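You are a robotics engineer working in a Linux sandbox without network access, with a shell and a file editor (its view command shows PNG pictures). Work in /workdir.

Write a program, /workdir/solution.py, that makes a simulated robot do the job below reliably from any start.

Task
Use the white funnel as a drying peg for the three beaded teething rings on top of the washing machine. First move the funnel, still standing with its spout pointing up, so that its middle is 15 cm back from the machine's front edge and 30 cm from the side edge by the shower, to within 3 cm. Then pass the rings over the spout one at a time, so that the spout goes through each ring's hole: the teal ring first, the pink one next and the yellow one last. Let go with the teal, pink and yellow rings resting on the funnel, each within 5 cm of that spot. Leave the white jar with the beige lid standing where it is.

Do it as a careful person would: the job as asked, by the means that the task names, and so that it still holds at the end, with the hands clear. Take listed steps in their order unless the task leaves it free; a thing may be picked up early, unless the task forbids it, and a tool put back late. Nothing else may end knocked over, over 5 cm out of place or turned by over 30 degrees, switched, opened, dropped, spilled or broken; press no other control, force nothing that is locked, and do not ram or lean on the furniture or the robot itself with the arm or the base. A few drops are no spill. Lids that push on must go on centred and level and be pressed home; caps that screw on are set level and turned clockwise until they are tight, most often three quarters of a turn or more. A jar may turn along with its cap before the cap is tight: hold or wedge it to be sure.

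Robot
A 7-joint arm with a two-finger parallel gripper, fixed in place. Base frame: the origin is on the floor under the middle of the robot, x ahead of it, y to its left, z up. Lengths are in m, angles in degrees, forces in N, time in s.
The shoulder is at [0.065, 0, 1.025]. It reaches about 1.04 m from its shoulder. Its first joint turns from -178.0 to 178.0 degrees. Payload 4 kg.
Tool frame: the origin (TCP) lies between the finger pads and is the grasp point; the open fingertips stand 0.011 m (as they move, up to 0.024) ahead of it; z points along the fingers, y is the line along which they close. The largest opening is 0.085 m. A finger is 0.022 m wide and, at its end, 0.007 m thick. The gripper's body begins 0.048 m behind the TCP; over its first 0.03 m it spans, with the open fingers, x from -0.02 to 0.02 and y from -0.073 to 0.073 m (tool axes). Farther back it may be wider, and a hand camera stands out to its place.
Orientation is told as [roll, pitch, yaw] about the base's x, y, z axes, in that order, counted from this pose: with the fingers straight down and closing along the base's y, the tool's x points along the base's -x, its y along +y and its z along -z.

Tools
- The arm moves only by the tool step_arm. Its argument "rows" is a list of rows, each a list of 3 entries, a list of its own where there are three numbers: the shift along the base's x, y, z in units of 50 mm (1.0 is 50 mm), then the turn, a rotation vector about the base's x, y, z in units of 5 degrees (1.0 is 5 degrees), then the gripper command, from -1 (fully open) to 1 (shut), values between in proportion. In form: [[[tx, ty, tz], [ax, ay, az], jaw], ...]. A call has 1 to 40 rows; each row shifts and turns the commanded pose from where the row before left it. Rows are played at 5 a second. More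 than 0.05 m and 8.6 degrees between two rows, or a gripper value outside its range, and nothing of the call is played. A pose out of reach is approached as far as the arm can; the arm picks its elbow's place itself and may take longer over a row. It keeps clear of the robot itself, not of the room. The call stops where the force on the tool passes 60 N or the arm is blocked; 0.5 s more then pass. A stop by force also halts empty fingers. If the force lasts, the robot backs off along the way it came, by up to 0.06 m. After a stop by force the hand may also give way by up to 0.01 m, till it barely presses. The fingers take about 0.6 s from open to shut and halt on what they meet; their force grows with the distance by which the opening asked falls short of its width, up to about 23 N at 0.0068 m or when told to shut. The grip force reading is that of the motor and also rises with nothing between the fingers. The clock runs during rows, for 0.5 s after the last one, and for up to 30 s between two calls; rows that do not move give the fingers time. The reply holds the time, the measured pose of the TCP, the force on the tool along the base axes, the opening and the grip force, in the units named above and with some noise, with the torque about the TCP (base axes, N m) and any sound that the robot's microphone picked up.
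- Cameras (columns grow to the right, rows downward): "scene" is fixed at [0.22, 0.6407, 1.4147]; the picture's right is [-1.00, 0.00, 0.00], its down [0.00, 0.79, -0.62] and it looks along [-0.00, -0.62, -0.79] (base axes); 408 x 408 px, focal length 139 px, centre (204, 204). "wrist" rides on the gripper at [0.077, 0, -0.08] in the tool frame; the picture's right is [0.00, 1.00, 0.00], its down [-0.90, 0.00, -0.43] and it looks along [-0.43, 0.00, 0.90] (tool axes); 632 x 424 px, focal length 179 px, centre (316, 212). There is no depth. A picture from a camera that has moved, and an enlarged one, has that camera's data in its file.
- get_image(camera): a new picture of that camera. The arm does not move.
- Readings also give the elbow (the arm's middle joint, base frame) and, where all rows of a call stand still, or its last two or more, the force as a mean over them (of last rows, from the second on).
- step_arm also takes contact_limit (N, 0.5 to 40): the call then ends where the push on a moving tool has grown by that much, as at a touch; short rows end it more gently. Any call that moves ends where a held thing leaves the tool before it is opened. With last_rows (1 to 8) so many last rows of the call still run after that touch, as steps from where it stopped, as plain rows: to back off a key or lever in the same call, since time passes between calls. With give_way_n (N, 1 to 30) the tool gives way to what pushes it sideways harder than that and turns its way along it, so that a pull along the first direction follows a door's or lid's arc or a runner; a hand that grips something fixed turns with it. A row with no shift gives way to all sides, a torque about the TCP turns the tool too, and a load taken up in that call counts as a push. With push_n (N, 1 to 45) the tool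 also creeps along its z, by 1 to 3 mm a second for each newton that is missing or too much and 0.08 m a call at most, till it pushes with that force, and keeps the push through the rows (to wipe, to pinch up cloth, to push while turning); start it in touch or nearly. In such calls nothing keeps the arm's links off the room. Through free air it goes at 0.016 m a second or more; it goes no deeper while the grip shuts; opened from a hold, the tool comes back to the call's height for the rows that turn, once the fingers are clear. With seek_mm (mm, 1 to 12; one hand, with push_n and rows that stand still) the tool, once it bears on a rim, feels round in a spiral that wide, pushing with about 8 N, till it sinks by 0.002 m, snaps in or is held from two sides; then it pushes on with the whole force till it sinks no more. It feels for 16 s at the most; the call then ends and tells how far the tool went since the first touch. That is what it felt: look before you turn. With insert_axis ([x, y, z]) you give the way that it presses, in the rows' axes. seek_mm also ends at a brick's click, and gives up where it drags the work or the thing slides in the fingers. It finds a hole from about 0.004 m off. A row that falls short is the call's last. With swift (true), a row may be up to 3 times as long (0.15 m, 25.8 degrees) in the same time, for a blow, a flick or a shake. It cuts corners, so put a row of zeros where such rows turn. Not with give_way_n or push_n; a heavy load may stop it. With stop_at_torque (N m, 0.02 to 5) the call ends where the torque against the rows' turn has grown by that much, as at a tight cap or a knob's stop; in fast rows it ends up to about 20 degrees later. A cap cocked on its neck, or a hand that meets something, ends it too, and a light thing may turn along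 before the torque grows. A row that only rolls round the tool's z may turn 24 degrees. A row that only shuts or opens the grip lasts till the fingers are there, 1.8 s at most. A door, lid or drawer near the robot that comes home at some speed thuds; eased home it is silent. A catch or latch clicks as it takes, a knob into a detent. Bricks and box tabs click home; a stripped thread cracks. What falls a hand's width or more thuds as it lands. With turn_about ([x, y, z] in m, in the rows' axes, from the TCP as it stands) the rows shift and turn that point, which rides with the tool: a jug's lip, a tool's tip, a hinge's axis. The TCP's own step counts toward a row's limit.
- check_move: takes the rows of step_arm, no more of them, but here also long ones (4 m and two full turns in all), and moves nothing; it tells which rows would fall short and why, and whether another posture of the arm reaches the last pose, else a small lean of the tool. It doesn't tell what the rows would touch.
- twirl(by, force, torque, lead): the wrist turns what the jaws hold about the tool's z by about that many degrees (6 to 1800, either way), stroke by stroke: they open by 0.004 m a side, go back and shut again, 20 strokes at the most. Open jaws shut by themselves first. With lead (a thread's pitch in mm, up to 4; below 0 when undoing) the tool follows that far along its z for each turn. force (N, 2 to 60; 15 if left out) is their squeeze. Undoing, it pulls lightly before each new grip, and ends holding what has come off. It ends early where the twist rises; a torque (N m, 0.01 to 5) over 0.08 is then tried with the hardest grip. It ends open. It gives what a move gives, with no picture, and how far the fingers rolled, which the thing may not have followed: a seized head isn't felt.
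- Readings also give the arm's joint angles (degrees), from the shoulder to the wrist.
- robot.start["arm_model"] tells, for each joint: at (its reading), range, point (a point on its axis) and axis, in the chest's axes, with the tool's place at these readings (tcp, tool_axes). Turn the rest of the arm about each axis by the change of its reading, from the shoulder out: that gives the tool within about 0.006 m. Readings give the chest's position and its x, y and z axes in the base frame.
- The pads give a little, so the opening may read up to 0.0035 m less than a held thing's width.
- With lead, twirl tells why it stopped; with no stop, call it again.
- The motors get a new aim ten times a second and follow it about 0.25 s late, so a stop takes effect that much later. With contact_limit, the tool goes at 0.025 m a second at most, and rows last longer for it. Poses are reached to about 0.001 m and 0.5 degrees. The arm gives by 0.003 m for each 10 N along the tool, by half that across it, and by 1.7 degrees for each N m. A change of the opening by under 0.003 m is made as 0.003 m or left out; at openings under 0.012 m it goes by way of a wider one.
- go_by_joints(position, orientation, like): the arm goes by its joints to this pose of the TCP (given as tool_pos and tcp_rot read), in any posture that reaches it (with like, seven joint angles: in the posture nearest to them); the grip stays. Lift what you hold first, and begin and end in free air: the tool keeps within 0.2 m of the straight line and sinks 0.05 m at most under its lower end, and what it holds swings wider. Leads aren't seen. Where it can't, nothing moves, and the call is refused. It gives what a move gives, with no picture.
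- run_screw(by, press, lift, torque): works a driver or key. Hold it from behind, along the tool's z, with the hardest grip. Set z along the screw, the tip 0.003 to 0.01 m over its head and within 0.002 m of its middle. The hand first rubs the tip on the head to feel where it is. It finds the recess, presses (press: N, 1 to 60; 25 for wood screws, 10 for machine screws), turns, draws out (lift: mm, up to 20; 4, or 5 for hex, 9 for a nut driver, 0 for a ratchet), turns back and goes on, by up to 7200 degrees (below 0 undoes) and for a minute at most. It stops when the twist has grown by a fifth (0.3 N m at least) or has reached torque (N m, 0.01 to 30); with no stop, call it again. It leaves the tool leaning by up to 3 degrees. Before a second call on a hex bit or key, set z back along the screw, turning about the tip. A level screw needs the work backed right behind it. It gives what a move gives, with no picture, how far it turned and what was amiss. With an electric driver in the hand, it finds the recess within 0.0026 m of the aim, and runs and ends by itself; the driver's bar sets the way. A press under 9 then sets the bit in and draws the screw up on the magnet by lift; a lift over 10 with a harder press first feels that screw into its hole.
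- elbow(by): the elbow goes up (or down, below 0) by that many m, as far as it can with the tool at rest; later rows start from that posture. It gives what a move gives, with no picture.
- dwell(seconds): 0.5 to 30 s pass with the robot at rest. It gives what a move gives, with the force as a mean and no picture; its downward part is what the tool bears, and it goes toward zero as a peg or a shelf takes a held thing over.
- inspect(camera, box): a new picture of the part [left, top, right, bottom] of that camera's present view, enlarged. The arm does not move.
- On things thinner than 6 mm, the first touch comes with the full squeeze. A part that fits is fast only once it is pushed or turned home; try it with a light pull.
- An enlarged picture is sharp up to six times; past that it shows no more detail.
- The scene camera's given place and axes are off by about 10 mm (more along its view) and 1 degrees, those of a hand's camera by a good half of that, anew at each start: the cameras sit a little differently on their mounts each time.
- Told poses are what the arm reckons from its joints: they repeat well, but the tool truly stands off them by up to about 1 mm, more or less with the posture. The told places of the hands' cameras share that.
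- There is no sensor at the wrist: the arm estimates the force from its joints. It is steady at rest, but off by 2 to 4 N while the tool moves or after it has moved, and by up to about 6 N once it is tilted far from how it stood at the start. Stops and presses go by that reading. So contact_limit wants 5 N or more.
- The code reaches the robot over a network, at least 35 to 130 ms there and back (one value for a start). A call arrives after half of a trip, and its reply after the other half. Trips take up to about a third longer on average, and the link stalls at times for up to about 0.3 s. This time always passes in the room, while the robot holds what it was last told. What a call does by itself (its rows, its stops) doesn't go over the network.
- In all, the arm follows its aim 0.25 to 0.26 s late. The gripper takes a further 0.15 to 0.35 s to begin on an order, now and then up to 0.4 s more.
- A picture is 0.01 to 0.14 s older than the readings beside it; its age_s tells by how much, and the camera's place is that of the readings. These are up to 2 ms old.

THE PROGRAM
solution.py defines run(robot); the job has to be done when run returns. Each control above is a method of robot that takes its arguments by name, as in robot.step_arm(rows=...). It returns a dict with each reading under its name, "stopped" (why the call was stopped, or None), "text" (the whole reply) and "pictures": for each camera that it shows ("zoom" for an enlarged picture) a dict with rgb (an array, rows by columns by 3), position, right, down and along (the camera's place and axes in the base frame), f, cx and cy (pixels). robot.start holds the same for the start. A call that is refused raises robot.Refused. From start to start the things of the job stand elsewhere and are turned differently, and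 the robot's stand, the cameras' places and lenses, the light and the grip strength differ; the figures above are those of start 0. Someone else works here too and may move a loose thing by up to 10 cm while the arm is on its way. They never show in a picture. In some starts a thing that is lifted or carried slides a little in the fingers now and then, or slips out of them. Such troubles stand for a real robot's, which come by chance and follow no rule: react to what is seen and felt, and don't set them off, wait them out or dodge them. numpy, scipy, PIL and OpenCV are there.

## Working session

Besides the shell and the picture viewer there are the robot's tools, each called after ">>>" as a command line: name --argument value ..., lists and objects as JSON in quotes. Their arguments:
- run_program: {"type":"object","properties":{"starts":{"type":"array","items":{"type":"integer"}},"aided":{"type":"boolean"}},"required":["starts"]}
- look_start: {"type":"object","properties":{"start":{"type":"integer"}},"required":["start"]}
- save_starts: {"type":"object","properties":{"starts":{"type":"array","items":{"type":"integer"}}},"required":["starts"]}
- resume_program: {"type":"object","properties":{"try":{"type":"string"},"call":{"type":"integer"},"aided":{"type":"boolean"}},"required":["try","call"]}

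Start 0 reads:
clock: 0.0
tool_pos: [0.0661, 0.3699, 1.0953]
tcp_rot: [0.1, 0.0, 0.0]
wrist_force: [0.0, 0.0, 0.0]
torque: [0.0, 0.0, 0.0]
width: 0.085
grasp_force: 0.2
joint angles: [88.9, 7.8, 0.1, 88.9, 0.0, 83.2, 91.2]
elbow: [0.066, 0.057, 1.442]
chest position: [-0.0002, -0.0, 1.0248]
chest axes: [[1.0, 0.0002, 0.0], [-0.0002, 1.0, 0.0], [0.0, 0.0, 1.0]]
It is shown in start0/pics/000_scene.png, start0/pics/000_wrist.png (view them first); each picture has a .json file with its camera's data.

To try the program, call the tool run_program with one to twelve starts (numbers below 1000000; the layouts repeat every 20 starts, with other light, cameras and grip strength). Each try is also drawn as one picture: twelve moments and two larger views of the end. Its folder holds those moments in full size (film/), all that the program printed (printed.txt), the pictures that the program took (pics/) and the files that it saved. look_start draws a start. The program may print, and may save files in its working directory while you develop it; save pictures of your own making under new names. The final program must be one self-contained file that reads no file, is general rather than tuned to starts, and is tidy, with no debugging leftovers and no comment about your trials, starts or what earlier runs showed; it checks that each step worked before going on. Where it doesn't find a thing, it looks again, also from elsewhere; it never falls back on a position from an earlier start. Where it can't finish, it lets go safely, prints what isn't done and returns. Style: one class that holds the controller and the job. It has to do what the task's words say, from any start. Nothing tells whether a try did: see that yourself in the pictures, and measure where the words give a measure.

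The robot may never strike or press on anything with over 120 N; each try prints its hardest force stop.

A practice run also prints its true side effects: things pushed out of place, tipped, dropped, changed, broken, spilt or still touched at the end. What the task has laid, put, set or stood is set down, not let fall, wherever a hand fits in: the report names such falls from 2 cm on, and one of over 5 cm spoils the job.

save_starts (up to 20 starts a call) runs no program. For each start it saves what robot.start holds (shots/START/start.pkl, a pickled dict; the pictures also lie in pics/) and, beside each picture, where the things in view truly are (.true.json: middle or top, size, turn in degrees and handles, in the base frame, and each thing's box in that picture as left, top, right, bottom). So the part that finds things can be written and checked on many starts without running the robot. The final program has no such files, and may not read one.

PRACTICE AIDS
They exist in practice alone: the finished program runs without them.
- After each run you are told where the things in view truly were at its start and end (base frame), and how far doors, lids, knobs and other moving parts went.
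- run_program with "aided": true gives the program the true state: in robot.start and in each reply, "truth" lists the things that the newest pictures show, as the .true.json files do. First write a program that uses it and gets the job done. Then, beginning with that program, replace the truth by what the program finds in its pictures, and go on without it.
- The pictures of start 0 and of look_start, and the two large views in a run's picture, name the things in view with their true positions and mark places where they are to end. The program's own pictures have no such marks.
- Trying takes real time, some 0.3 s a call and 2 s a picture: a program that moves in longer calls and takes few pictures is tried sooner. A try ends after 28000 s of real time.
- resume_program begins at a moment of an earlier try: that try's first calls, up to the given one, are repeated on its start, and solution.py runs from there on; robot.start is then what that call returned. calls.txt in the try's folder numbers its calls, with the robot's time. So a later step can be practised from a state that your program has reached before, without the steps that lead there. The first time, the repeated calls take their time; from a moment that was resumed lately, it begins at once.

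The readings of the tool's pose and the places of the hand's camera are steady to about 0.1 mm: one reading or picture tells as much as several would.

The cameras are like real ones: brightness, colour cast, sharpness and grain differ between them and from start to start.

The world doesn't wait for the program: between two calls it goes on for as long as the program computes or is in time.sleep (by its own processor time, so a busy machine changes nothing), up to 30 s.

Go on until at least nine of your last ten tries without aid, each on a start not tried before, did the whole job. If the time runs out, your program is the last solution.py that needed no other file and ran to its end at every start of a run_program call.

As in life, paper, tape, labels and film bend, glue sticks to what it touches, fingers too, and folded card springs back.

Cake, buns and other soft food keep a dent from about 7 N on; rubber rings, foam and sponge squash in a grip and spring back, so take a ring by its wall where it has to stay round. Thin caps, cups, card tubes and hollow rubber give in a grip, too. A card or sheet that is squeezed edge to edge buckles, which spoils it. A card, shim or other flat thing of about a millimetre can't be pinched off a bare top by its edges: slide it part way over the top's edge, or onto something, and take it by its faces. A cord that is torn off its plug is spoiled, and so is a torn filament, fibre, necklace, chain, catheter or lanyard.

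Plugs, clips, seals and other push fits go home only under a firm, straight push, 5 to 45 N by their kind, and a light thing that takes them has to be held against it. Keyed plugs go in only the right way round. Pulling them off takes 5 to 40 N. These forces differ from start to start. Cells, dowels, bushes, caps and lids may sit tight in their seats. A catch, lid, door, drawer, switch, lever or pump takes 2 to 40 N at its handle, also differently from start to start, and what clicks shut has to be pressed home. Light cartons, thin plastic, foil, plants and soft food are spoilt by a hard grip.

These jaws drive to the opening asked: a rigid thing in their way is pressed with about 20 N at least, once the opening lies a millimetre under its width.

```bash
cd /workdir; ls -laR . | head -50; cat start0/pics/*.json; nproc; free -g; python3 --version; pip list 2>/dev/null | head -80
```

```text
.:
total 16
drwxr-xr-x  4 agent agent 4096 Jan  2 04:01 .
drwxr-xr-x 22 root  root  4096 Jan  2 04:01 ..
drwxr-xr-x  2 agent agent 4096 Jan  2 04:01 pics
drwxr-xr-x  3 agent agent 4096 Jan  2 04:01 start0

./pics:
total 8
drwxr-xr-x 2 agent agent 4096 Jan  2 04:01 .
drwxr-xr-x 4 agent agent 4096 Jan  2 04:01 ..

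./start0:
total 12
drwxr-xr-x 3 agent agent 4096 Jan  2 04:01 .
drwxr-xr-x 4 agent agent 4096 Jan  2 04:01 ..
drwxr-xr-x 2 agent agent 4096 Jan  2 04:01 pics

./start0/pics:
total 704
drwxr-xr-x 2 agent agent   4096 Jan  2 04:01 .
drwxr-xr-x 3 agent agent   4096 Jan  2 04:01 ..
-rw-r--r-- 1 agent agent    192 Jan  1  1970 000_scene.json
-rw-r--r-- 1 agent agent 282414 Jan  1  1970 000_scene.png
-rw-r--r-- 1 agent agent    192 Jan  1  1970 000_wrist.json
-rw-r--r-- 1 agent agent 417799 Jan  1  1970 000_wrist.png
{"position": [0.22, 0.6407, 1.4147], "right": [-1.0, 0.0016, 0.0], "down": [0.0013, 0.7857, -0.6186], "along": [-0.001, -0.6186, -0.7857], "f": 138.6, "cx": 204.0, "cy": 204.0, "age_s": 0.083}{"position": [-0.0102, 0.3694, 1.174], "right": [-0.0016, 1.0, 0.002], "down": [0.903, 0.0006, 0.4295], "along": [0.4295, 0.0024, -0.903], "f": 178.8, "cx": 316.0, "cy": 212.0, "age_s": 0.095}2
               total        used        free      shared  buff/cache   available
Mem:               3           0           3           0           0           3
Swap:              0           0           0
Python 3.13.15
```

View /workdir/start0/pics/000_scene.png

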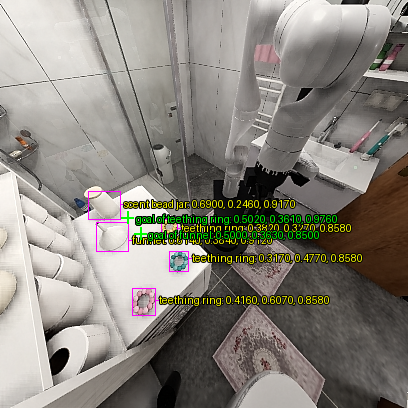

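View /workdir/start0/pics/000_wrist.png

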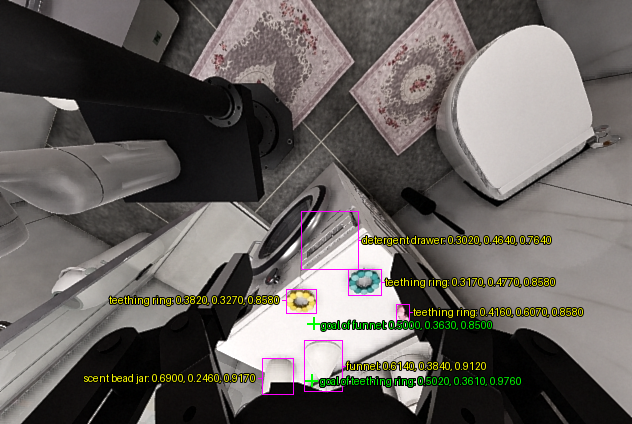

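>>> save_starts --starts '[0,1,2,3,4,5,6,7,8,9,10,11,12,13,14,15,16,17,18,19]'

```text
shots/0: start.pkl, pics/000_scene.true.json, pics/000_wrist.true.json
shots/1: start.pkl, pics/000_scene.true.json, pics/000_wrist.true.json
shots/2: start.pkl, pics/000_scene.true.json, pics/000_wrist.true.json
shots/3: start.pkl, pics/000_scene.true.json, pics/000_wrist.true.json
shots/4: start.pkl, pics/000_scene.true.json, pics/000_wrist.true.json
shots/5: start.pkl, pics/000_scene.true.json, pics/000_wrist.true.json
shots/6: start.pkl, pics/000_scene.true.json, pics/000_wrist.true.json
shots/7: start.pkl, pics/000_scene.true.json, pics/000_wrist.true.json
shots/8: start.pkl, pics/000_scene.true.json, pics/000_wrist.true.json
shots/9: start.pkl, pics/000_scene.true.json, pics/000_wrist.true.json
shots/10: start.pkl, pics/000_scene.true.json, pics/000_wrist.true.json
shots/11: start.pkl, pics/000_scene.true.json, pics/000_wrist.true.json
shots/12: start.pkl, pics/000_scene.true.json, pics/000_wrist.true.json
shots/13: start.pkl, pics/000_scene.true.json, pics/000_wrist.true.json
shots/14: start.pkl, pics/000_scene.true.json, pics/000_wrist.true.json
shots/15: start.pkl, pics/000_scene.true.json, pics/000_wrist.true.json
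shots/16: start.pkl, pics/000_scene.true.json, pics/000_wrist.true.json
shots/17: start.pkl, pics/000_scene.true.json, pics/000_wrist.true.json
shots/18: start.pkl, pics/000_scene.true.json, pics/000_wrist.true.json
shots/19: start.pkl, pics/000_scene.true.json, pics/000_wrist.true.json
```

```bash
cd /workdir; ls -R shots/0; cat shots/0/pics/*.true.json; python3 -c "
import pickle
s=pickle.load(open('shots/0/start.pkl','rb'))
for k,v in s.items():
    if k=='pictures':
        for c,p in v.items(): print(c,{a:(b.shape if a=='rgb' else b) for a,b in p.items()})
    else: print(k,':',v)
"
```

```text
shots/0:
pics
start.pkl

shots/0/pics:
000_scene.json
000_scene.png
000_scene.true.json
000_wrist.json
000_wrist.png
000_wrist.true.json
{"time_s": 0.0, "things": [{"name": "funnel", "centre": [0.614, 0.384, 0.912], "size": [0.115, 0.115, 0.125], "yaw": -44.0, "tilt": 0, "foot_top_z": [0.85, 0.975], "box": [96, 222, 128, 251]}, {"name": "washer top", "top": [0.5, 0.363, 0.85], "size": [0.54, 0.268], "yaw": -45.0}, {"name": "teething ring", "centre": [0.317, 0.477, 0.858], "size": [0.074, 0.064, 0.017], "yaw": 135.0, "tilt": 0, "foot_top_z": [0.85, 0.867], "box": [169, 251, 188, 271]}, {"name": "teething ring", "centre": [0.416, 0.607, 0.858], "size": [0.074, 0.064, 0.017], "yaw": -176.0, "tilt": 0, "foot_top_z": [0.85, 0.867], "box": [132, 288, 155, 315]}, {"name": "teething ring", "centre": [0.382, 0.327, 0.858], "size": [0.074, 0.064, 0.017], "yaw": -45.0, "tilt": 0, "foot_top_z": [0.85, 0.867], "box": [161, 219, 177, 234]}, {"name": "scent bead jar", "centre": [0.69, 0.246, 0.917], "size": [0.088, 0.086, 0.135], "yaw": -112.0, "tilt": 0, "foot_top_z": [0.85, 0.985], "box": [88, 191, 120, 219]}, {"name": "detergent drawer", "centre": [0.302, 0.464, 0.764], "handles": [[0.254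, 0.393, 0.796]], "moves": "slides", "axis": [-0.71, -0.71, 0.0], "now": 0.0, "shut_open": [0.0, 0.17]}]}{"time_s": 0.0, "things": [{"name": "funnel", "centre": [0.614, 0.384, 0.912], "size": [0.115, 0.115, 0.125], "yaw": -44.0, "tilt": 0, "foot_top_z": [0.85, 0.975], "box": [304, 340, 342, 391]}, {"name": "washer top", "top": [0.5, 0.363, 0.85], "size": [0.54, 0.268], "yaw": -45.0}, {"name": "teething ring", "centre": [0.317, 0.477, 0.858], "size": [0.074, 0.064, 0.017], "yaw": 135.0, "tilt": 0, "foot_top_z": [0.85, 0.867], "box": [348, 269, 381, 295]}, {"name": "teething ring", "centre": [0.416, 0.607, 0.858], "size": [0.074, 0.064, 0.017], "yaw": -176.0, "tilt": 0, "foot_top_z": [0.85, 0.867], "box": [396, 304, 409, 322]}, {"name": "teething ring", "centre": [0.382, 0.327, 0.858], "size": [0.074, 0.064, 0.017], "yaw": -45.0, "tilt": 0, "foot_top_z": [0.85, 0.867], "box": [286, 289, 316, 313]}, {"name": "scent bead jar", "centre": [0.69, 0.246, 0.917], "size": [0.088, 0.086, 0.135], "yaw": -112.0, "tilt": 0, "foot_top_z": [0.85, 0.985], "box": [262, 358, 293, 394]}, {"name": "detergent drawer", "centre": [0.302, 0.464, 0.764], "handles": [[0.254, 0.393, 0.796]], "moves": "slides", "axis": [-0.71, -0.71, 0.0], "now": 0.0, "shut_open": [0.0, 0.17], "box": [301, 211, 358, 269]}]}stopped : None
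text : clock: 0.0
tool_pos: [0.0661, 0.3699, 1.0953]
tcp_rot: [0.1, 0.0, 0.0]
wrist_force: [0.0, 0.0, 0.0]
torque: [0.0, 0.0, 0.0]
width: 0.085
grasp_force: 0.2
joint angles: [88.9, 7.8, 0.1, 88.9, 0.0, 83.2, 91.2]
elbow: [0.066, 0.057, 1.442]
chest position: [-0.0002, -0.0, 1.0248]
chest axes: [[1.0, 0.0002, 0.0], [-0.0002, 1.0, 0.0], [0.0, 0.0, 1.0]]
clock : 0.0
tool_pos : [0.0661, 0.3699, 1.0953]
tcp_rot : [0.1, 0.0, 0.0]
wrist_force : [0.0, 0.0, 0.0]
torque : [0.0, 0.0, 0.0]
width : 0.085
grasp_force : 0.2
joint angles : [88.9, 7.8, 0.1, 88.9, 0.0, 83.2, 91.2]
elbow : [0.066, 0.057, 1.442]
chest position : [-0.0002, -0.0, 1.0248]
chest axes : [[1.0, 0.0002, 0.0], [-0.0002, 1.0, 0.0], [0.0, 0.0, 1.0]]
scene {'position': array([0.22  , 0.6407, 1.4147]), 'right': array([-1.    ,  0.0016,  0.    ]), 'down': array([ 0.0013,  0.7857, -0.6186]), 'along': array([-0.001 , -0.6186, -0.7857]), 'f': 138.6, 'cx': 204.0, 'cy': 204.0, 'age_s': 0.083, 'rgb': (408, 408, 3)}
wrist {'position': array([-0.0102,  0.3694,  1.174 ]), 'right': array([-0.0016,  1.    ,  0.002 ]), 'down': array([9.030e-01, 6.000e-04, 4.295e-01]), 'along': array([ 0.4295,  0.0024, -0.903 ]), 'f': 178.8, 'cx': 316.0, 'cy': 212.0, 'age_s': 0.095, 'rgb': (424, 632, 3)}
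arm_model : {'at': [88.88, 7.84, 0.09, 88.89, -0.04, 83.17, 91.22], 'range': [[-175.0, 175.0], [-126.0, 126.0], [-175.0, 175.0], [2.0, 145.0], [-175.0, 175.0], [-117.0, 117.0], [-175.0, 175.0]], 'point': [[0.06, 0.0, -0.1284], [0.0654, -0.0001, 0.0], [0.0723, 0.0285, 0.2084], [0.0665, 0.0573, 0.4168], [0.0645, 0.2644, 0.3924], [0.0666, 0.3696, 0.38], [0.0663, 0.3698, 0.2126]], 'axis': [[0.0, 0.0, 1.0], [-0.9998, 0.0196, 0.0], [-0.0027, -0.1364, -0.9907], [-0.9998, 0.0212, -0.0002], [-0.0211, -0.9929, 0.1171], [-0.9998, 0.0213, 0.0004], [0.0004, -0.0017, 1.0]], 'slides': [False, False, False, False, False, False, False], 'tcp': [0.0663, 0.3701, 0.0705], 'tool_axes': [[-1.0, 0.0, 0.0004], [0.0, 1.0, 0.0017], [-0.0004, 0.0017, -1.0]]}
```

```bash
cd /workdir; python3 -c "
import pickle,json
for i in range(20):
    s=pickle.load(open(f'shots/{i}/start.pkl','rb'))
    print('=====',i,s['tool_pos'],s['tcp_rot'],s['joint angles'],s['chest position'])
    for c,p in s['pictures'].items(): print('   ',c,p['position'],p['along'],p['f'],p['rgb'].shape)
    T={}
    for c in ('scene','wrist'):
        for t in json.load(open(f'shots/{i}/pics/000_{c}.true.json'))['things']:
            T[(t['name'],tuple(t.get('centre',t.get('top'))))]=t
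    for t in T.values(): print('  ',t['name'],t.get('centre',t.get('top')),t.get('size'),t.get('yaw'),t.get('tilt'))
"
```

```text
===== 0 [0.0661, 0.3699, 1.0953] [0.1, 0.0, 0.0] [88.9, 7.8, 0.1, 88.9, 0.0, 83.2, 91.2] [-0.0002, -0.0, 1.0248]
    scene [0.22   0.6407 1.4147] [-0.001  -0.6186 -0.7857] 138.6 (408, 408, 3)
    wrist [-0.0102  0.3694  1.174 ] [ 0.4295  0.0024 -0.903 ] 178.8 (424, 632, 3)
   funnel [0.614, 0.384, 0.912] [0.115, 0.115, 0.125] -44.0 0
   washer top [0.5, 0.363, 0.85] [0.54, 0.268] -45.0 None
   teething ring [0.317, 0.477, 0.858] [0.074, 0.064, 0.017] 135.0 0
   teething ring [0.416, 0.607, 0.858] [0.074, 0.064, 0.017] -176.0 0
   teething ring [0.382, 0.327, 0.858] [0.074, 0.064, 0.017] -45.0 0
   scent bead jar [0.69, 0.246, 0.917] [0.088, 0.086, 0.135] -112.0 0
   detergent drawer [0.302, 0.464, 0.764] None None None
===== 1 [0.0756, 0.3684, 1.1628] [0.1, 0.1, 0.1] [88.4, 7.5, 1.3, 76.9, -0.3, 95.4, 93.0] [0.0, -0.0, 1.0246]
    scene [0.3967 0.4969 1.5721] [-0.2179 -0.2047 -0.9543] 185.5 (408, 408, 3)
    wrist [-6.0000e-04  3.6770e-01  1.2413e+00] [ 4.300e-01  5.000e-04 -9.029e-01] 178.8 (424, 632, 3)
   funnel [0.559, 0.198, 0.912] [0.115, 0.115, 0.125] 141.0 0
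   washer top [0.535, 0.327, 0.85] [0.54, 0.268] -45.0 None
   teething ring [0.309, 0.388, 0.858] [0.074, 0.064, 0.017] -50.0 0
   teething ring [0.406, 0.559, 0.858] [0.074, 0.064, 0.017] -53.0 0
   teething ring [0.434, 0.385, 0.858] [0.074, 0.064, 0.017] 55.0 0
   scent bead jar [0.669, 0.11, 0.917] [0.088, 0.086, 0.135] -36.0 0
===== 2 [0.2345, 0.2944, 1.1722] [0.0, 0.0, 0.0] [61.0, 4.0, 2.0, 79.2, -0.1, 96.8, 121.0] [0.0002, 0.0001, 1.0247]
    scene [0.0568 0.6413 1.4162] [ 0.4512 -0.5767 -0.6811] 152.0 (408, 408, 3)
    wrist [0.1579 0.294  1.2505] [ 4.312e-01 -4.000e-04 -9.023e-01] 178.8 (424, 632, 3)
   funnel [0.621, 0.137, 0.912] [0.115, 0.115, 0.125] -142.0 0
   washer top [0.465, 0.327, 0.85] [0.54, 0.268] -45.0 None
   teething ring [0.242, 0.423, 0.858] [0.074, 0.064, 0.017] 59.0 0
   teething ring [0.332, 0.543, 0.858] [0.074, 0.064, 0.017] -113.0 0
   teething ring [0.334, 0.371, 0.858] [0.074, 0.064, 0.017] 70.0 0
   scent bead jar [0.709, 0.228, 0.917] [0.088, 0.086, 0.135] -50.0 0
   washer program dial [0.342, 0.205, 0.783] None None None
   detergent drawer [0.267, 0.429, 0.764] None None None
===== 3 [0.1429, 0.348, 1.1805] [0.0, 0.0, 0.0] [76.4, 6.4, 0.0, 75.0, 0.0, 98.6, 103.6] [0.0, 0.0, 1.0247]
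    scene [0.2206 0.6404 1.4014] [ 0.0424 -0.6352 -0.7712] 153.2 (408, 408, 3)
    wrist [0.0664 0.3474 1.2589] [ 4.298e-01  6.000e-04 -9.029e-01] 178.8 (424, 632, 3)
   funnel [0.508, 0.291, 0.912] [0.115, 0.115, 0.125] -126.0 0
   washer top [0.5, 0.363, 0.85] [0.54, 0.268] -45.0 None
   teething ring [0.292, 0.496, 0.858] [0.074, 0.064, 0.017] -176.0 0
   teething ring [0.472, 0.559, 0.858] [0.074, 0.064, 0.017] -29.0 0
   teething ring [0.39, 0.433, 0.858] [0.074, 0.064, 0.017] -25.0 0
   scent bead jar [0.684, 0.325, 0.917] [0.088, 0.086, 0.135] 9.0 0
===== 4 [0.3674, 0.2382, 1.1946] [0.0, 0.0, 0.0] [37.9, 11.1, 0.5, 66.7, -0.1, 102.1, 142.6] [0.0001, 0.0001, 1.0248]
    scene [0.225  0.6435 1.5739] [ 0.3302 -0.4345 -0.838 ] 193.9 (408, 408, 3)
    wrist [0.2911 0.2379 1.2727] [ 4.298e-01  9.000e-04 -9.029e-01] 178.8 (424, 632, 3)
   funnel [0.424, 0.246, 0.912] [0.115, 0.115, 0.125] 140.0 0
   washer top [0.429, 0.363, 0.85] [0.54, 0.268] -45.0 None
   teething ring [0.236, 0.532, 0.858] [0.074, 0.064, 0.017] 35.0 0
   teething ring [0.426, 0.56, 0.858] [0.074, 0.064, 0.017] -95.0 0
   teething ring [0.304, 0.389, 0.858] [0.074, 0.064, 0.017] -135.0 0
   scent bead jar [0.616, 0.318, 0.917] [0.088, 0.086, 0.135] -12.0 0
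   jar lid [0.616, 0.318, 0.991] [0.066, 0.066, 0.012] -12.0 0
   toilet roll [0.642, 0.542, 1.172] [0.111, 0.096, 0.098] -25.0 0
   washer program dial [0.306, 0.24, 0.783] None None None
   toilet roll [0.538, 0.636, 1.172] [0.111, 0.096, 0.098] -72.0 0
   toilet roll [0.631, 0.552, 1.027] [0.111, 0.096, 0.098] 53.0 0
   toilet roll [0.709, 0.466, 1.027] [0.111, 0.096, 0.098] 147.0 0
===== 5 [0.3758, -0.015, 1.1784] [0.2, 0.0, 0.1] [106.0, -27.4, 69.4, 83.1, 26.4, 105.4, 148.8] [0.0001, 0.0001, 1.0246]
    scene [0.2252 0.4925 1.4145] [ 0.3416 -0.4997 -0.796 ] 144.4 (408, 408, 3)
    wrist [ 0.2995 -0.0159  1.2569] [ 0.4304  0.0045 -0.9026] 178.8 (424, 632, 3)
   funnel [0.577, 0.129, 0.912] [0.115, 0.115, 0.125] 139.0 0
   washer top [0.465, 0.327, 0.85] [0.54, 0.268] -45.0 None
   teething ring [0.228, 0.459, 0.858] [0.074, 0.064, 0.017] -63.0 0
   teething ring [0.315, 0.528, 0.858] [0.074, 0.064, 0.017] 29.0 0
   teething ring [0.296, 0.356, 0.858] [0.074, 0.064, 0.017] 177.0 0
   scent bead jar [0.631, 0.289, 0.917] [0.088, 0.086, 0.135] 37.0 0
   jar lid [0.631, 0.289, 0.991] [0.066, 0.066, 0.012] 37.0 0
   washer temperature button [0.448, 0.12, 0.758] None None None
===== 6 [0.4631, 0.0527, 1.1246] [0.0, 0.0, -0.1] [135.3, -32.9, 90.1, 79.2, 33.4, 98.9, 140.5] [-0.0, 0.0, 1.0249]
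    scene [0.2261 0.6439 1.5741] [ 0.3998 -0.4068 -0.8214] 166.9 (408, 408, 3)
    wrist [0.3867 0.0524 1.2031] [ 0.4304 -0.0023 -0.9027] 178.8 (424, 632, 3)
   funnel [0.416, 0.179, 0.912] [0.115, 0.115, 0.125] 141.0 0
   washer top [0.394, 0.327, 0.85] [0.54, 0.268] -45.0 None
   teething ring [0.206, 0.467, 0.858] [0.074, 0.064, 0.017] -47.0 0
   teething ring [0.35, 0.559, 0.858] [0.074, 0.064, 0.017] -2.0 0
   teething ring [0.264, 0.372, 0.858] [0.074, 0.064, 0.017] -93.0 0
   scent bead jar [0.6, 0.264, 0.917] [0.088, 0.086, 0.135] 102.0 0
   jar lid [0.6, 0.264, 0.991] [0.066, 0.066, 0.012] 102.0 0
   washer program dial [0.271, 0.205, 0.783] None None None
   toilet roll [0.758, 0.348, 1.027] [0.111, 0.096, 0.098] -119.0 0
   toilet roll [0.674, 0.431, 1.027] [0.111, 0.096, 0.098] 147.0 0
===== 7 [0.3895, 0.2445, 1.1468] [0.1, 0.0, 0.0] [30.9, 13.5, -7.4, 72.5, 1.7, 94.0, 141.9] [0.0, -0.0002, 1.0249]
    scene [0.2245 0.4971 1.5723] [ 0.294  -0.1912 -0.9365] 188.8 (408, 408, 3)
    wrist [0.3128 0.2438 1.2252] [ 0.4306  0.0024 -0.9025] 178.8 (424, 632, 3)
   funnel [0.651, 0.183, 0.912] [0.115, 0.115, 0.125] -141.0 0
   washer top [0.5, 0.363, 0.85] [0.54, 0.268] -45.0 None
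   teething ring [0.271, 0.493, 0.858] [0.074, 0.064, 0.017] 129.0 0
   teething ring [0.406, 0.498, 0.858] [0.074, 0.064, 0.017] -78.0 0
   teething ring [0.338, 0.373, 0.858] [0.074, 0.064, 0.017] 157.0 0
   scent bead jar [0.714, 0.324, 0.917] [0.088, 0.086, 0.135] -38.0 0
   washer program dial [0.377, 0.24, 0.783] None None None
   jar lid [0.714, 0.324, 0.991] [0.066, 0.066, 0.012] -38.0 0
   toilet roll [0.712, 0.542, 1.172] [0.111, 0.096, 0.098] -25.0 0
   toilet roll [0.609, 0.636, 1.172] [0.111, 0.096, 0.098] -72.0 0
   detergent drawer [0.302, 0.464, 0.764] None None None
===== 8 [0.3475, 0.1452, 1.1662] [0.0, -0.1, 0.0] [17.7, 1.5, -9.2, 83.0, 0.3, 95.5, 153.2] [0.0, 0.0001, 1.0249]
    scene [0.0551 0.6423 1.5746] [ 0.3421 -0.5131 -0.7872] 187.7 (408, 408, 3)
    wrist [0.2709 0.1447 1.2445] [ 4.320e-01  2.000e-04 -9.019e-01] 178.8 (424, 632, 3)
   funnel [0.571, 0.143, 0.912] [0.115, 0.115, 0.125] -132.0 0
   washer top [0.465, 0.327, 0.85] [0.54, 0.268] -45.0 None
   teething ring [0.279, 0.422, 0.858] [0.074, 0.064, 0.017] -40.0 0
   teething ring [0.331, 0.556, 0.858] [0.074, 0.064, 0.017] 9.0 0
   teething ring [0.339, 0.354, 0.858] [0.074, 0.064, 0.017] -135.0 0
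   scent bead jar [0.641, 0.301, 0.917] [0.088, 0.086, 0.135] 175.0 0
   jar lid [0.641, 0.301, 0.991] [0.066, 0.066, 0.012] 175.0 0
   washer program dial [0.342, 0.205, 0.783] None None None
===== 9 [0.4588, 0.0417, 1.0951] [0.0, -0.2, 0.0] [-42.6, 33.4, -85.4, 82.3, 33.5, 93.8, 140.6] [0.0001, 0.0002, 1.0249]
    scene [0.0502 0.6418 1.5738] [ 0.0164 -0.5416 -0.8405] 152.6 (408, 408, 3)
    wrist [0.3822 0.0416 1.1732] [ 4.336e-01 -2.000e-04 -9.011e-01] 178.8 (424, 632, 3)
   funnel [0.489, 0.183, 0.912] [0.115, 0.115, 0.125] 138.0 0
   washer top [0.429, 0.292, 0.85] [0.54, 0.268] -45.0 None
   teething ring [0.246, 0.438, 0.858] [0.074, 0.064, 0.017] -156.0 0
   teething ring [0.391, 0.476, 0.858] [0.074, 0.064, 0.017] -9.0 0
   teething ring [0.345, 0.383, 0.858] [0.074, 0.064, 0.017] 131.0 0
   scent bead jar [0.629, 0.132, 0.917] [0.088, 0.086, 0.135] 138.0 0
   jar lid [0.629, 0.132, 0.991] [0.066, 0.066, 0.012] 138.0 0
   washer program dial [0.306, 0.169, 0.783] None None None
   toilet roll [0.793, 0.313, 1.027] [0.111, 0.096, 0.098] -119.0 0
   toilet roll [0.709, 0.395, 1.027] [0.111, 0.096, 0.098] 147.0 0
===== 10 [0.4045, 0.2178, 1.0941] [-0.1, 0.1, -0.1] [11.5, 15.2, -27.9, 81.8, 7.1, 84.8, 140.8] [0.0, -0.0001, 1.0246]
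    scene [0.0596 0.4981 1.415 ] [ 0.6375 -0.1222 -0.7607] 180.7 (408, 408, 3)
    wrist [0.3281 0.2175 1.1725] [ 0.4308 -0.0025 -0.9025] 178.8 (424, 632, 3)
   funnel [0.619, 0.221, 0.912] [0.115, 0.115, 0.125] 103.0 0
   washer top [0.5, 0.363, 0.85] [0.54, 0.268] -45.0 None
   teething ring [0.259, 0.494, 0.858] [0.074, 0.064, 0.017] 39.0 0
   teething ring [0.353, 0.555, 0.858] [0.074, 0.064, 0.017] -5.0 0
   teething ring [0.382, 0.433, 0.858] [0.074, 0.064, 0.017] -124.0 0
   scent bead jar [0.696, 0.347, 0.917] [0.088, 0.086, 0.135] 47.0 0
   washer program dial [0.377, 0.24, 0.783] None None None
   jar lid [0.696, 0.347, 0.991] [0.066, 0.066, 0.012] 47.0 0
   detergent drawer [0.302, 0.464, 0.764] None None None
===== 11 [0.3151, 0.2053, 1.2117] [0.0, 0.1, 0.0] [39.4, 3.1, 1.0, 72.9, -0.1, 104.1, 141.5] [0.0002, -0.0001, 1.0248]
    scene [0.0597 0.4953 1.4024] [ 0.6401 -0.3097 -0.7031] 180.4 (408, 408, 3)
    wrist [0.2388 0.205  1.2901] [ 0.4296 -0.0017 -0.9031] 178.8 (424, 632, 3)
   funnel [0.438, 0.262, 0.912] [0.115, 0.115, 0.125] -42.0 0
   washer top [0.465, 0.327, 0.85] [0.54, 0.268] -45.0 None
   teething ring [0.266, 0.484, 0.858] [0.074, 0.064, 0.017] 89.0 0
   teething ring [0.363, 0.562, 0.858] [0.074, 0.064, 0.017] 31.0 0
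   teething ring [0.345, 0.39, 0.858] [0.074, 0.064, 0.017] 29.0 0
   scent bead jar [0.56, 0.134, 0.917] [0.088, 0.086, 0.135] -63.0 0
   jar lid [0.56, 0.134, 0.991] [0.066, 0.066, 0.012] -63.0 0
   washer program dial [0.342, 0.205, 0.783] None None None
===== 12 [0.1493, 0.4054, 1.0946] [0.1, 0.0, -0.1] [76.9, 14.0, -0.7, 81.3, 0.1, 84.7, 102.4] [-0.0001, -0.0, 1.0248]
    scene [ 0.2207 -0.487   1.5788] [ 0.0425  0.8596 -0.5092] 174.2 (408, 408, 3)
    wrist [0.0728 0.405  1.1731] [ 0.4307  0.002  -0.9025] 178.8 (424, 632, 3)
   funnel [0.646, 0.122, 0.912] [0.115, 0.115, 0.125] 134.0 0
   washer top [0.5, 0.292, 0.85] [0.54, 0.268] -45.0 None
   teething ring [0.274, 0.423, 0.858] [0.074, 0.064, 0.017] 165.0 0
   teething ring [0.441, 0.396, 0.858] [0.074, 0.064, 0.017] 124.0 0
   teething ring [0.361, 0.279, 0.858] [0.074, 0.064, 0.017] 141.0 0
   scent bead jar [0.606, 0.351, 0.917] [0.088, 0.086, 0.135] 48.0 0
   detergent drawer [0.302, 0.393, 0.764] None None None
===== 13 [0.3609, 0.1055, 1.1747] [0.0, 0.0, 0.0] [121.8, -19.6, 75.9, 83.6, 19.4, 100.8, 137.0] [-0.0002, -0.0001, 1.0248]
    scene [ 0.0588 -0.6401  1.4193] [ 0.5825  0.6583 -0.4767] 164.2 (408, 408, 3)
    wrist [0.2846 0.1051 1.2531] [ 0.4313 -0.0011 -0.9022] 178.8 (424, 632, 3)
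   funnel [0.667, 0.127, 0.912] [0.115, 0.115, 0.125] -130.0 0
   washer top [0.535, 0.327, 0.85] [0.54, 0.268] -45.0 None
   teething ring [0.312, 0.446, 0.858] [0.074, 0.064, 0.017] 178.0 0
   teething ring [0.51, 0.539, 0.858] [0.074, 0.064, 0.017] 87.0 0
   teething ring [0.411, 0.294, 0.858] [0.074, 0.064, 0.017] 129.0 0
   scent bead jar [0.707, 0.31, 0.917] [0.088, 0.086, 0.135] 99.0 0
   washer program dial [0.412, 0.205, 0.783] None None None
   jar lid [0.707, 0.31, 0.991] [0.066, 0.066, 0.012] 99.0 0
===== 14 [0.113, 0.3588, 1.1555] [0.0, 0.0, 0.0] [82.0, 6.7, 0.7, 79.2, -0.1, 94.1, 98.7] [0.0, 0.0001, 1.0249]
    scene [0.2204 0.6416 1.414 ] [ 0.0235 -0.5573 -0.83  ] 178.6 (408, 408, 3)
    wrist [0.0366 0.3586 1.234 ] [ 0.4305 -0.0014 -0.9026] 178.8 (424, 632, 3)
   funnel [0.456, 0.213, 0.912] [0.115, 0.115, 0.125] -45.0 0
   washer top [0.429, 0.292, 0.85] [0.54, 0.268] -45.0 None
   teething ring [0.231, 0.381, 0.858] [0.074, 0.064, 0.017] -32.0 0
   teething ring [0.299, 0.49, 0.858] [0.074, 0.064, 0.017] 118.0 0
   teething ring [0.304, 0.318, 0.858] [0.074, 0.064, 0.017] -135.0 0
   scent bead jar [0.631, 0.261, 0.917] [0.088, 0.086, 0.135] 93.0 0
   detergent drawer [0.231, 0.393, 0.764] None None None
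===== 15 [0.3503, 0.2984, 1.1631] [0.1, -0.1, 0.1] [47.0, 14.3, 2.1, 68.4, -0.5, 97.2, 135.0] [0.0, 0.0, 1.0248]
    scene [0.2245 0.642  1.4145] [ 0.2959 -0.5312 -0.7939] 166.1 (408, 408, 3)
    wrist [0.2737 0.2977 1.2414] [ 0.4311  0.0021 -0.9023] 178.8 (424, 632, 3)
   funnel [0.505, 0.204, 0.912] [0.115, 0.115, 0.125] 44.0 0
   washer top [0.394, 0.327, 0.85] [0.54, 0.268] -45.0 None
   teething ring [0.181, 0.433, 0.858] [0.074, 0.064, 0.017] -106.0 0
   teething ring [0.254, 0.545, 0.858] [0.074, 0.064, 0.017] -175.0 0
   teething ring [0.297, 0.269, 0.858] [0.074, 0.064, 0.017] 147.0 0
   scent bead jar [0.508, 0.382, 0.917] [0.088, 0.086, 0.135] 41.0 0
   jar lid [0.508, 0.382, 0.991] [0.066, 0.066, 0.012] 41.0 0
   toilet roll [0.606, 0.506, 1.172] [0.111, 0.096, 0.098] -25.0 0
   toilet roll [0.503, 0.6, 1.172] [0.111, 0.096, 0.098] -72.0 0
   toilet roll [0.596, 0.517, 1.027] [0.111, 0.096, 0.098] 53.0 0
   toilet roll [0.509, 0.594, 1.027] [0.111, 0.096, 0.098] -41.0 0
   toilet roll [0.674, 0.431, 1.027] [0.111, 0.096, 0.098] 147.0 0
   washer program dial [0.271, 0.205, 0.783] None None None
   toilet roll [0.591, 0.515, 0.929] [0.111, 0.096, 0.098] 6.0 0
   toilet roll [0.512, 0.6, 0.929] [0.111, 0.096, 0.098] -88.0 0
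   toilet roll [0.672, 0.432, 0.929] [0.111, 0.096, 0.098] 100.0 0
===== 16 [0.3501, 0.1377, 1.2072] [-0.1, 0.0, -0.1] [25.7, 2.1, 0.5, 74.8, 0.0, 103.2, 154.7] [0.0002, -0.0002, 1.0246]
    scene [ 0.0525 -0.4859  1.4215] [ 0.1662  0.9307 -0.3258] 160.7 (408, 408, 3)
    wrist [0.2737 0.1374 1.2859] [ 0.4299 -0.0022 -0.9029] 178.8 (424, 632, 3)
   funnel [0.518, 0.223, 0.912] [0.115, 0.115, 0.125] -38.0 0
   washer top [0.535, 0.327, 0.85] [0.54, 0.268] -45.0 None
   teething ring [0.368, 0.46, 0.858] [0.074, 0.064, 0.017] 129.0 0
   teething ring [0.506, 0.494, 0.858] [0.074, 0.064, 0.017] -144.0 0
   teething ring [0.41, 0.354, 0.858] [0.074, 0.064, 0.017] -135.0 0
   scent bead jar [0.721, 0.293, 0.917] [0.088, 0.086, 0.135] -160.0 0
   washer program dial [0.412, 0.205, 0.783] None None None
===== 17 [0.438, -0.0197, 1.1454] [0.0, -0.1, 0.0] [119.6, -31.1, 83.5, 80.3, 31.7, 101.5, 149.9] [-0.0001, -0.0001, 1.0248]
    scene [0.4022 0.6422 1.5738] [ 0.1476 -0.5183 -0.8423] 155.1 (408, 408, 3)
    wrist [ 0.3614 -0.02    1.2238] [ 0.4325 -0.001  -0.9016] 178.8 (424, 632, 3)
   funnel [0.58, 0.156, 0.912] [0.115, 0.115, 0.125] -135.0 0
   washer top [0.5, 0.292, 0.85] [0.54, 0.268] -45.0 None
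   teething ring [0.293, 0.378, 0.858] [0.074, 0.064, 0.017] 170.0 0
   teething ring [0.449, 0.431, 0.858] [0.074, 0.064, 0.017] 152.0 0
   teething ring [0.366, 0.277, 0.858] [0.074, 0.064, 0.017] -46.0 0
   scent bead jar [0.706, 0.228, 0.917] [0.088, 0.086, 0.135] -88.0 0
   jar lid [0.706, 0.228, 0.991] [0.066, 0.066, 0.012] -88.0 0
   washer temperature button [0.484, 0.085, 0.758] None None None
   washer start button [0.564, 0.005, 0.758] None None None
   washer program dial [0.377, 0.169, 0.783] None None None
===== 18 [0.4366, 0.0889, 1.1369] [0.1, 0.0, 0.0] [-33.3, 21.5, -69.9, 77.4, 20.2, 94.6, 146.5] [-0.0001, -0.0, 1.0248]
    scene [0.225  0.6429 1.5741] [ 0.3263 -0.4709 -0.8196] 171.4 (408, 408, 3)
    wrist [0.3601 0.0883 1.2151] [ 0.4311  0.0022 -0.9022] 178.8 (424, 632, 3)
   funnel [0.474, 0.313, 0.912] [0.115, 0.115, 0.125] 135.0 0
   washer top [0.464, 0.398, 0.85] [0.54, 0.268] -45.0 None
   teething ring [0.241, 0.545, 0.858] [0.074, 0.064, 0.017] -163.0 0
   teething ring [0.387, 0.537, 0.858] [0.074, 0.064, 0.017] 107.0 0
   teething ring [0.34, 0.443, 0.858] [0.074, 0.064, 0.017] -139.0 0
   scent bead jar [0.718, 0.313, 0.917] [0.088, 0.086, 0.135] -5.0 0
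   jar lid [0.718, 0.313, 0.991] [0.066, 0.066, 0.012] -5.0 0
   washer start button [0.528, 0.111, 0.758] None None None
   washer temperature button [0.448, 0.191, 0.758] None None None
   washer program dial [0.342, 0.275, 0.783] None None None
===== 19 [0.3195, 0.1989, 1.1973] [0.0, 0.0, 0.0] [37.7, 2.5, 0.6, 76.1, -0.1, 101.3, 142.9] [0.0001, 0.0, 1.0247]
    scene [ 0.057  -0.4886  1.5796] [ 0.4684  0.7587 -0.4529] 201.4 (408, 408, 3)
    wrist [0.2433 0.1982 1.2757] [ 4.290e-01 -6.000e-04 -9.033e-01] 178.8 (424, 632, 3)
   funnel [0.626, 0.289, 0.912] [0.115, 0.115, 0.125] -49.0 0
   washer top [0.535, 0.327, 0.85] [0.54, 0.268] -45.0 None
   teething ring [0.311, 0.414, 0.858] [0.074, 0.064, 0.017] 86.0 0
   teething ring [0.423, 0.593, 0.858] [0.074, 0.064, 0.017] 22.0 0
   teething ring [0.405, 0.465, 0.858] [0.074, 0.064, 0.017] 119.0 0
   scent bead jar [0.748, 0.235, 0.917] [0.088, 0.086, 0.135] 53.0 0
   washer program dial [0.412, 0.205, 0.783] None None None
```

```bash
cd /workdir; mkdir -p v; python3 -c "
import pickle,cv2,numpy as np
S=[pickle.load(open(f'shots/{i}/start.pkl','rb')) for i in range(20)]
def pad(a,h,w):
    o=np.zeros((h,w,3),np.uint8);o[:a.shape[0],:a.shape[1]]=a[:h,:w];return o
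im=np.vstack([np.hstack([pad(S[r*5+c]['pictures']['scene']['rgb'],408,408) for c in range(5)]) for r in range(4)])
cv2.imwrite('v/scenes.png',im[...,::-1])
im=np.vstack([np.hstack([pad(S[r*4+c]['pictures']['wrist']['rgb'],424,632) for c in range(4)]) for r in range(5)])
cv2.imwrite('v/wrists.png',im[...,::-1])
"
```

```text
(no output)
```

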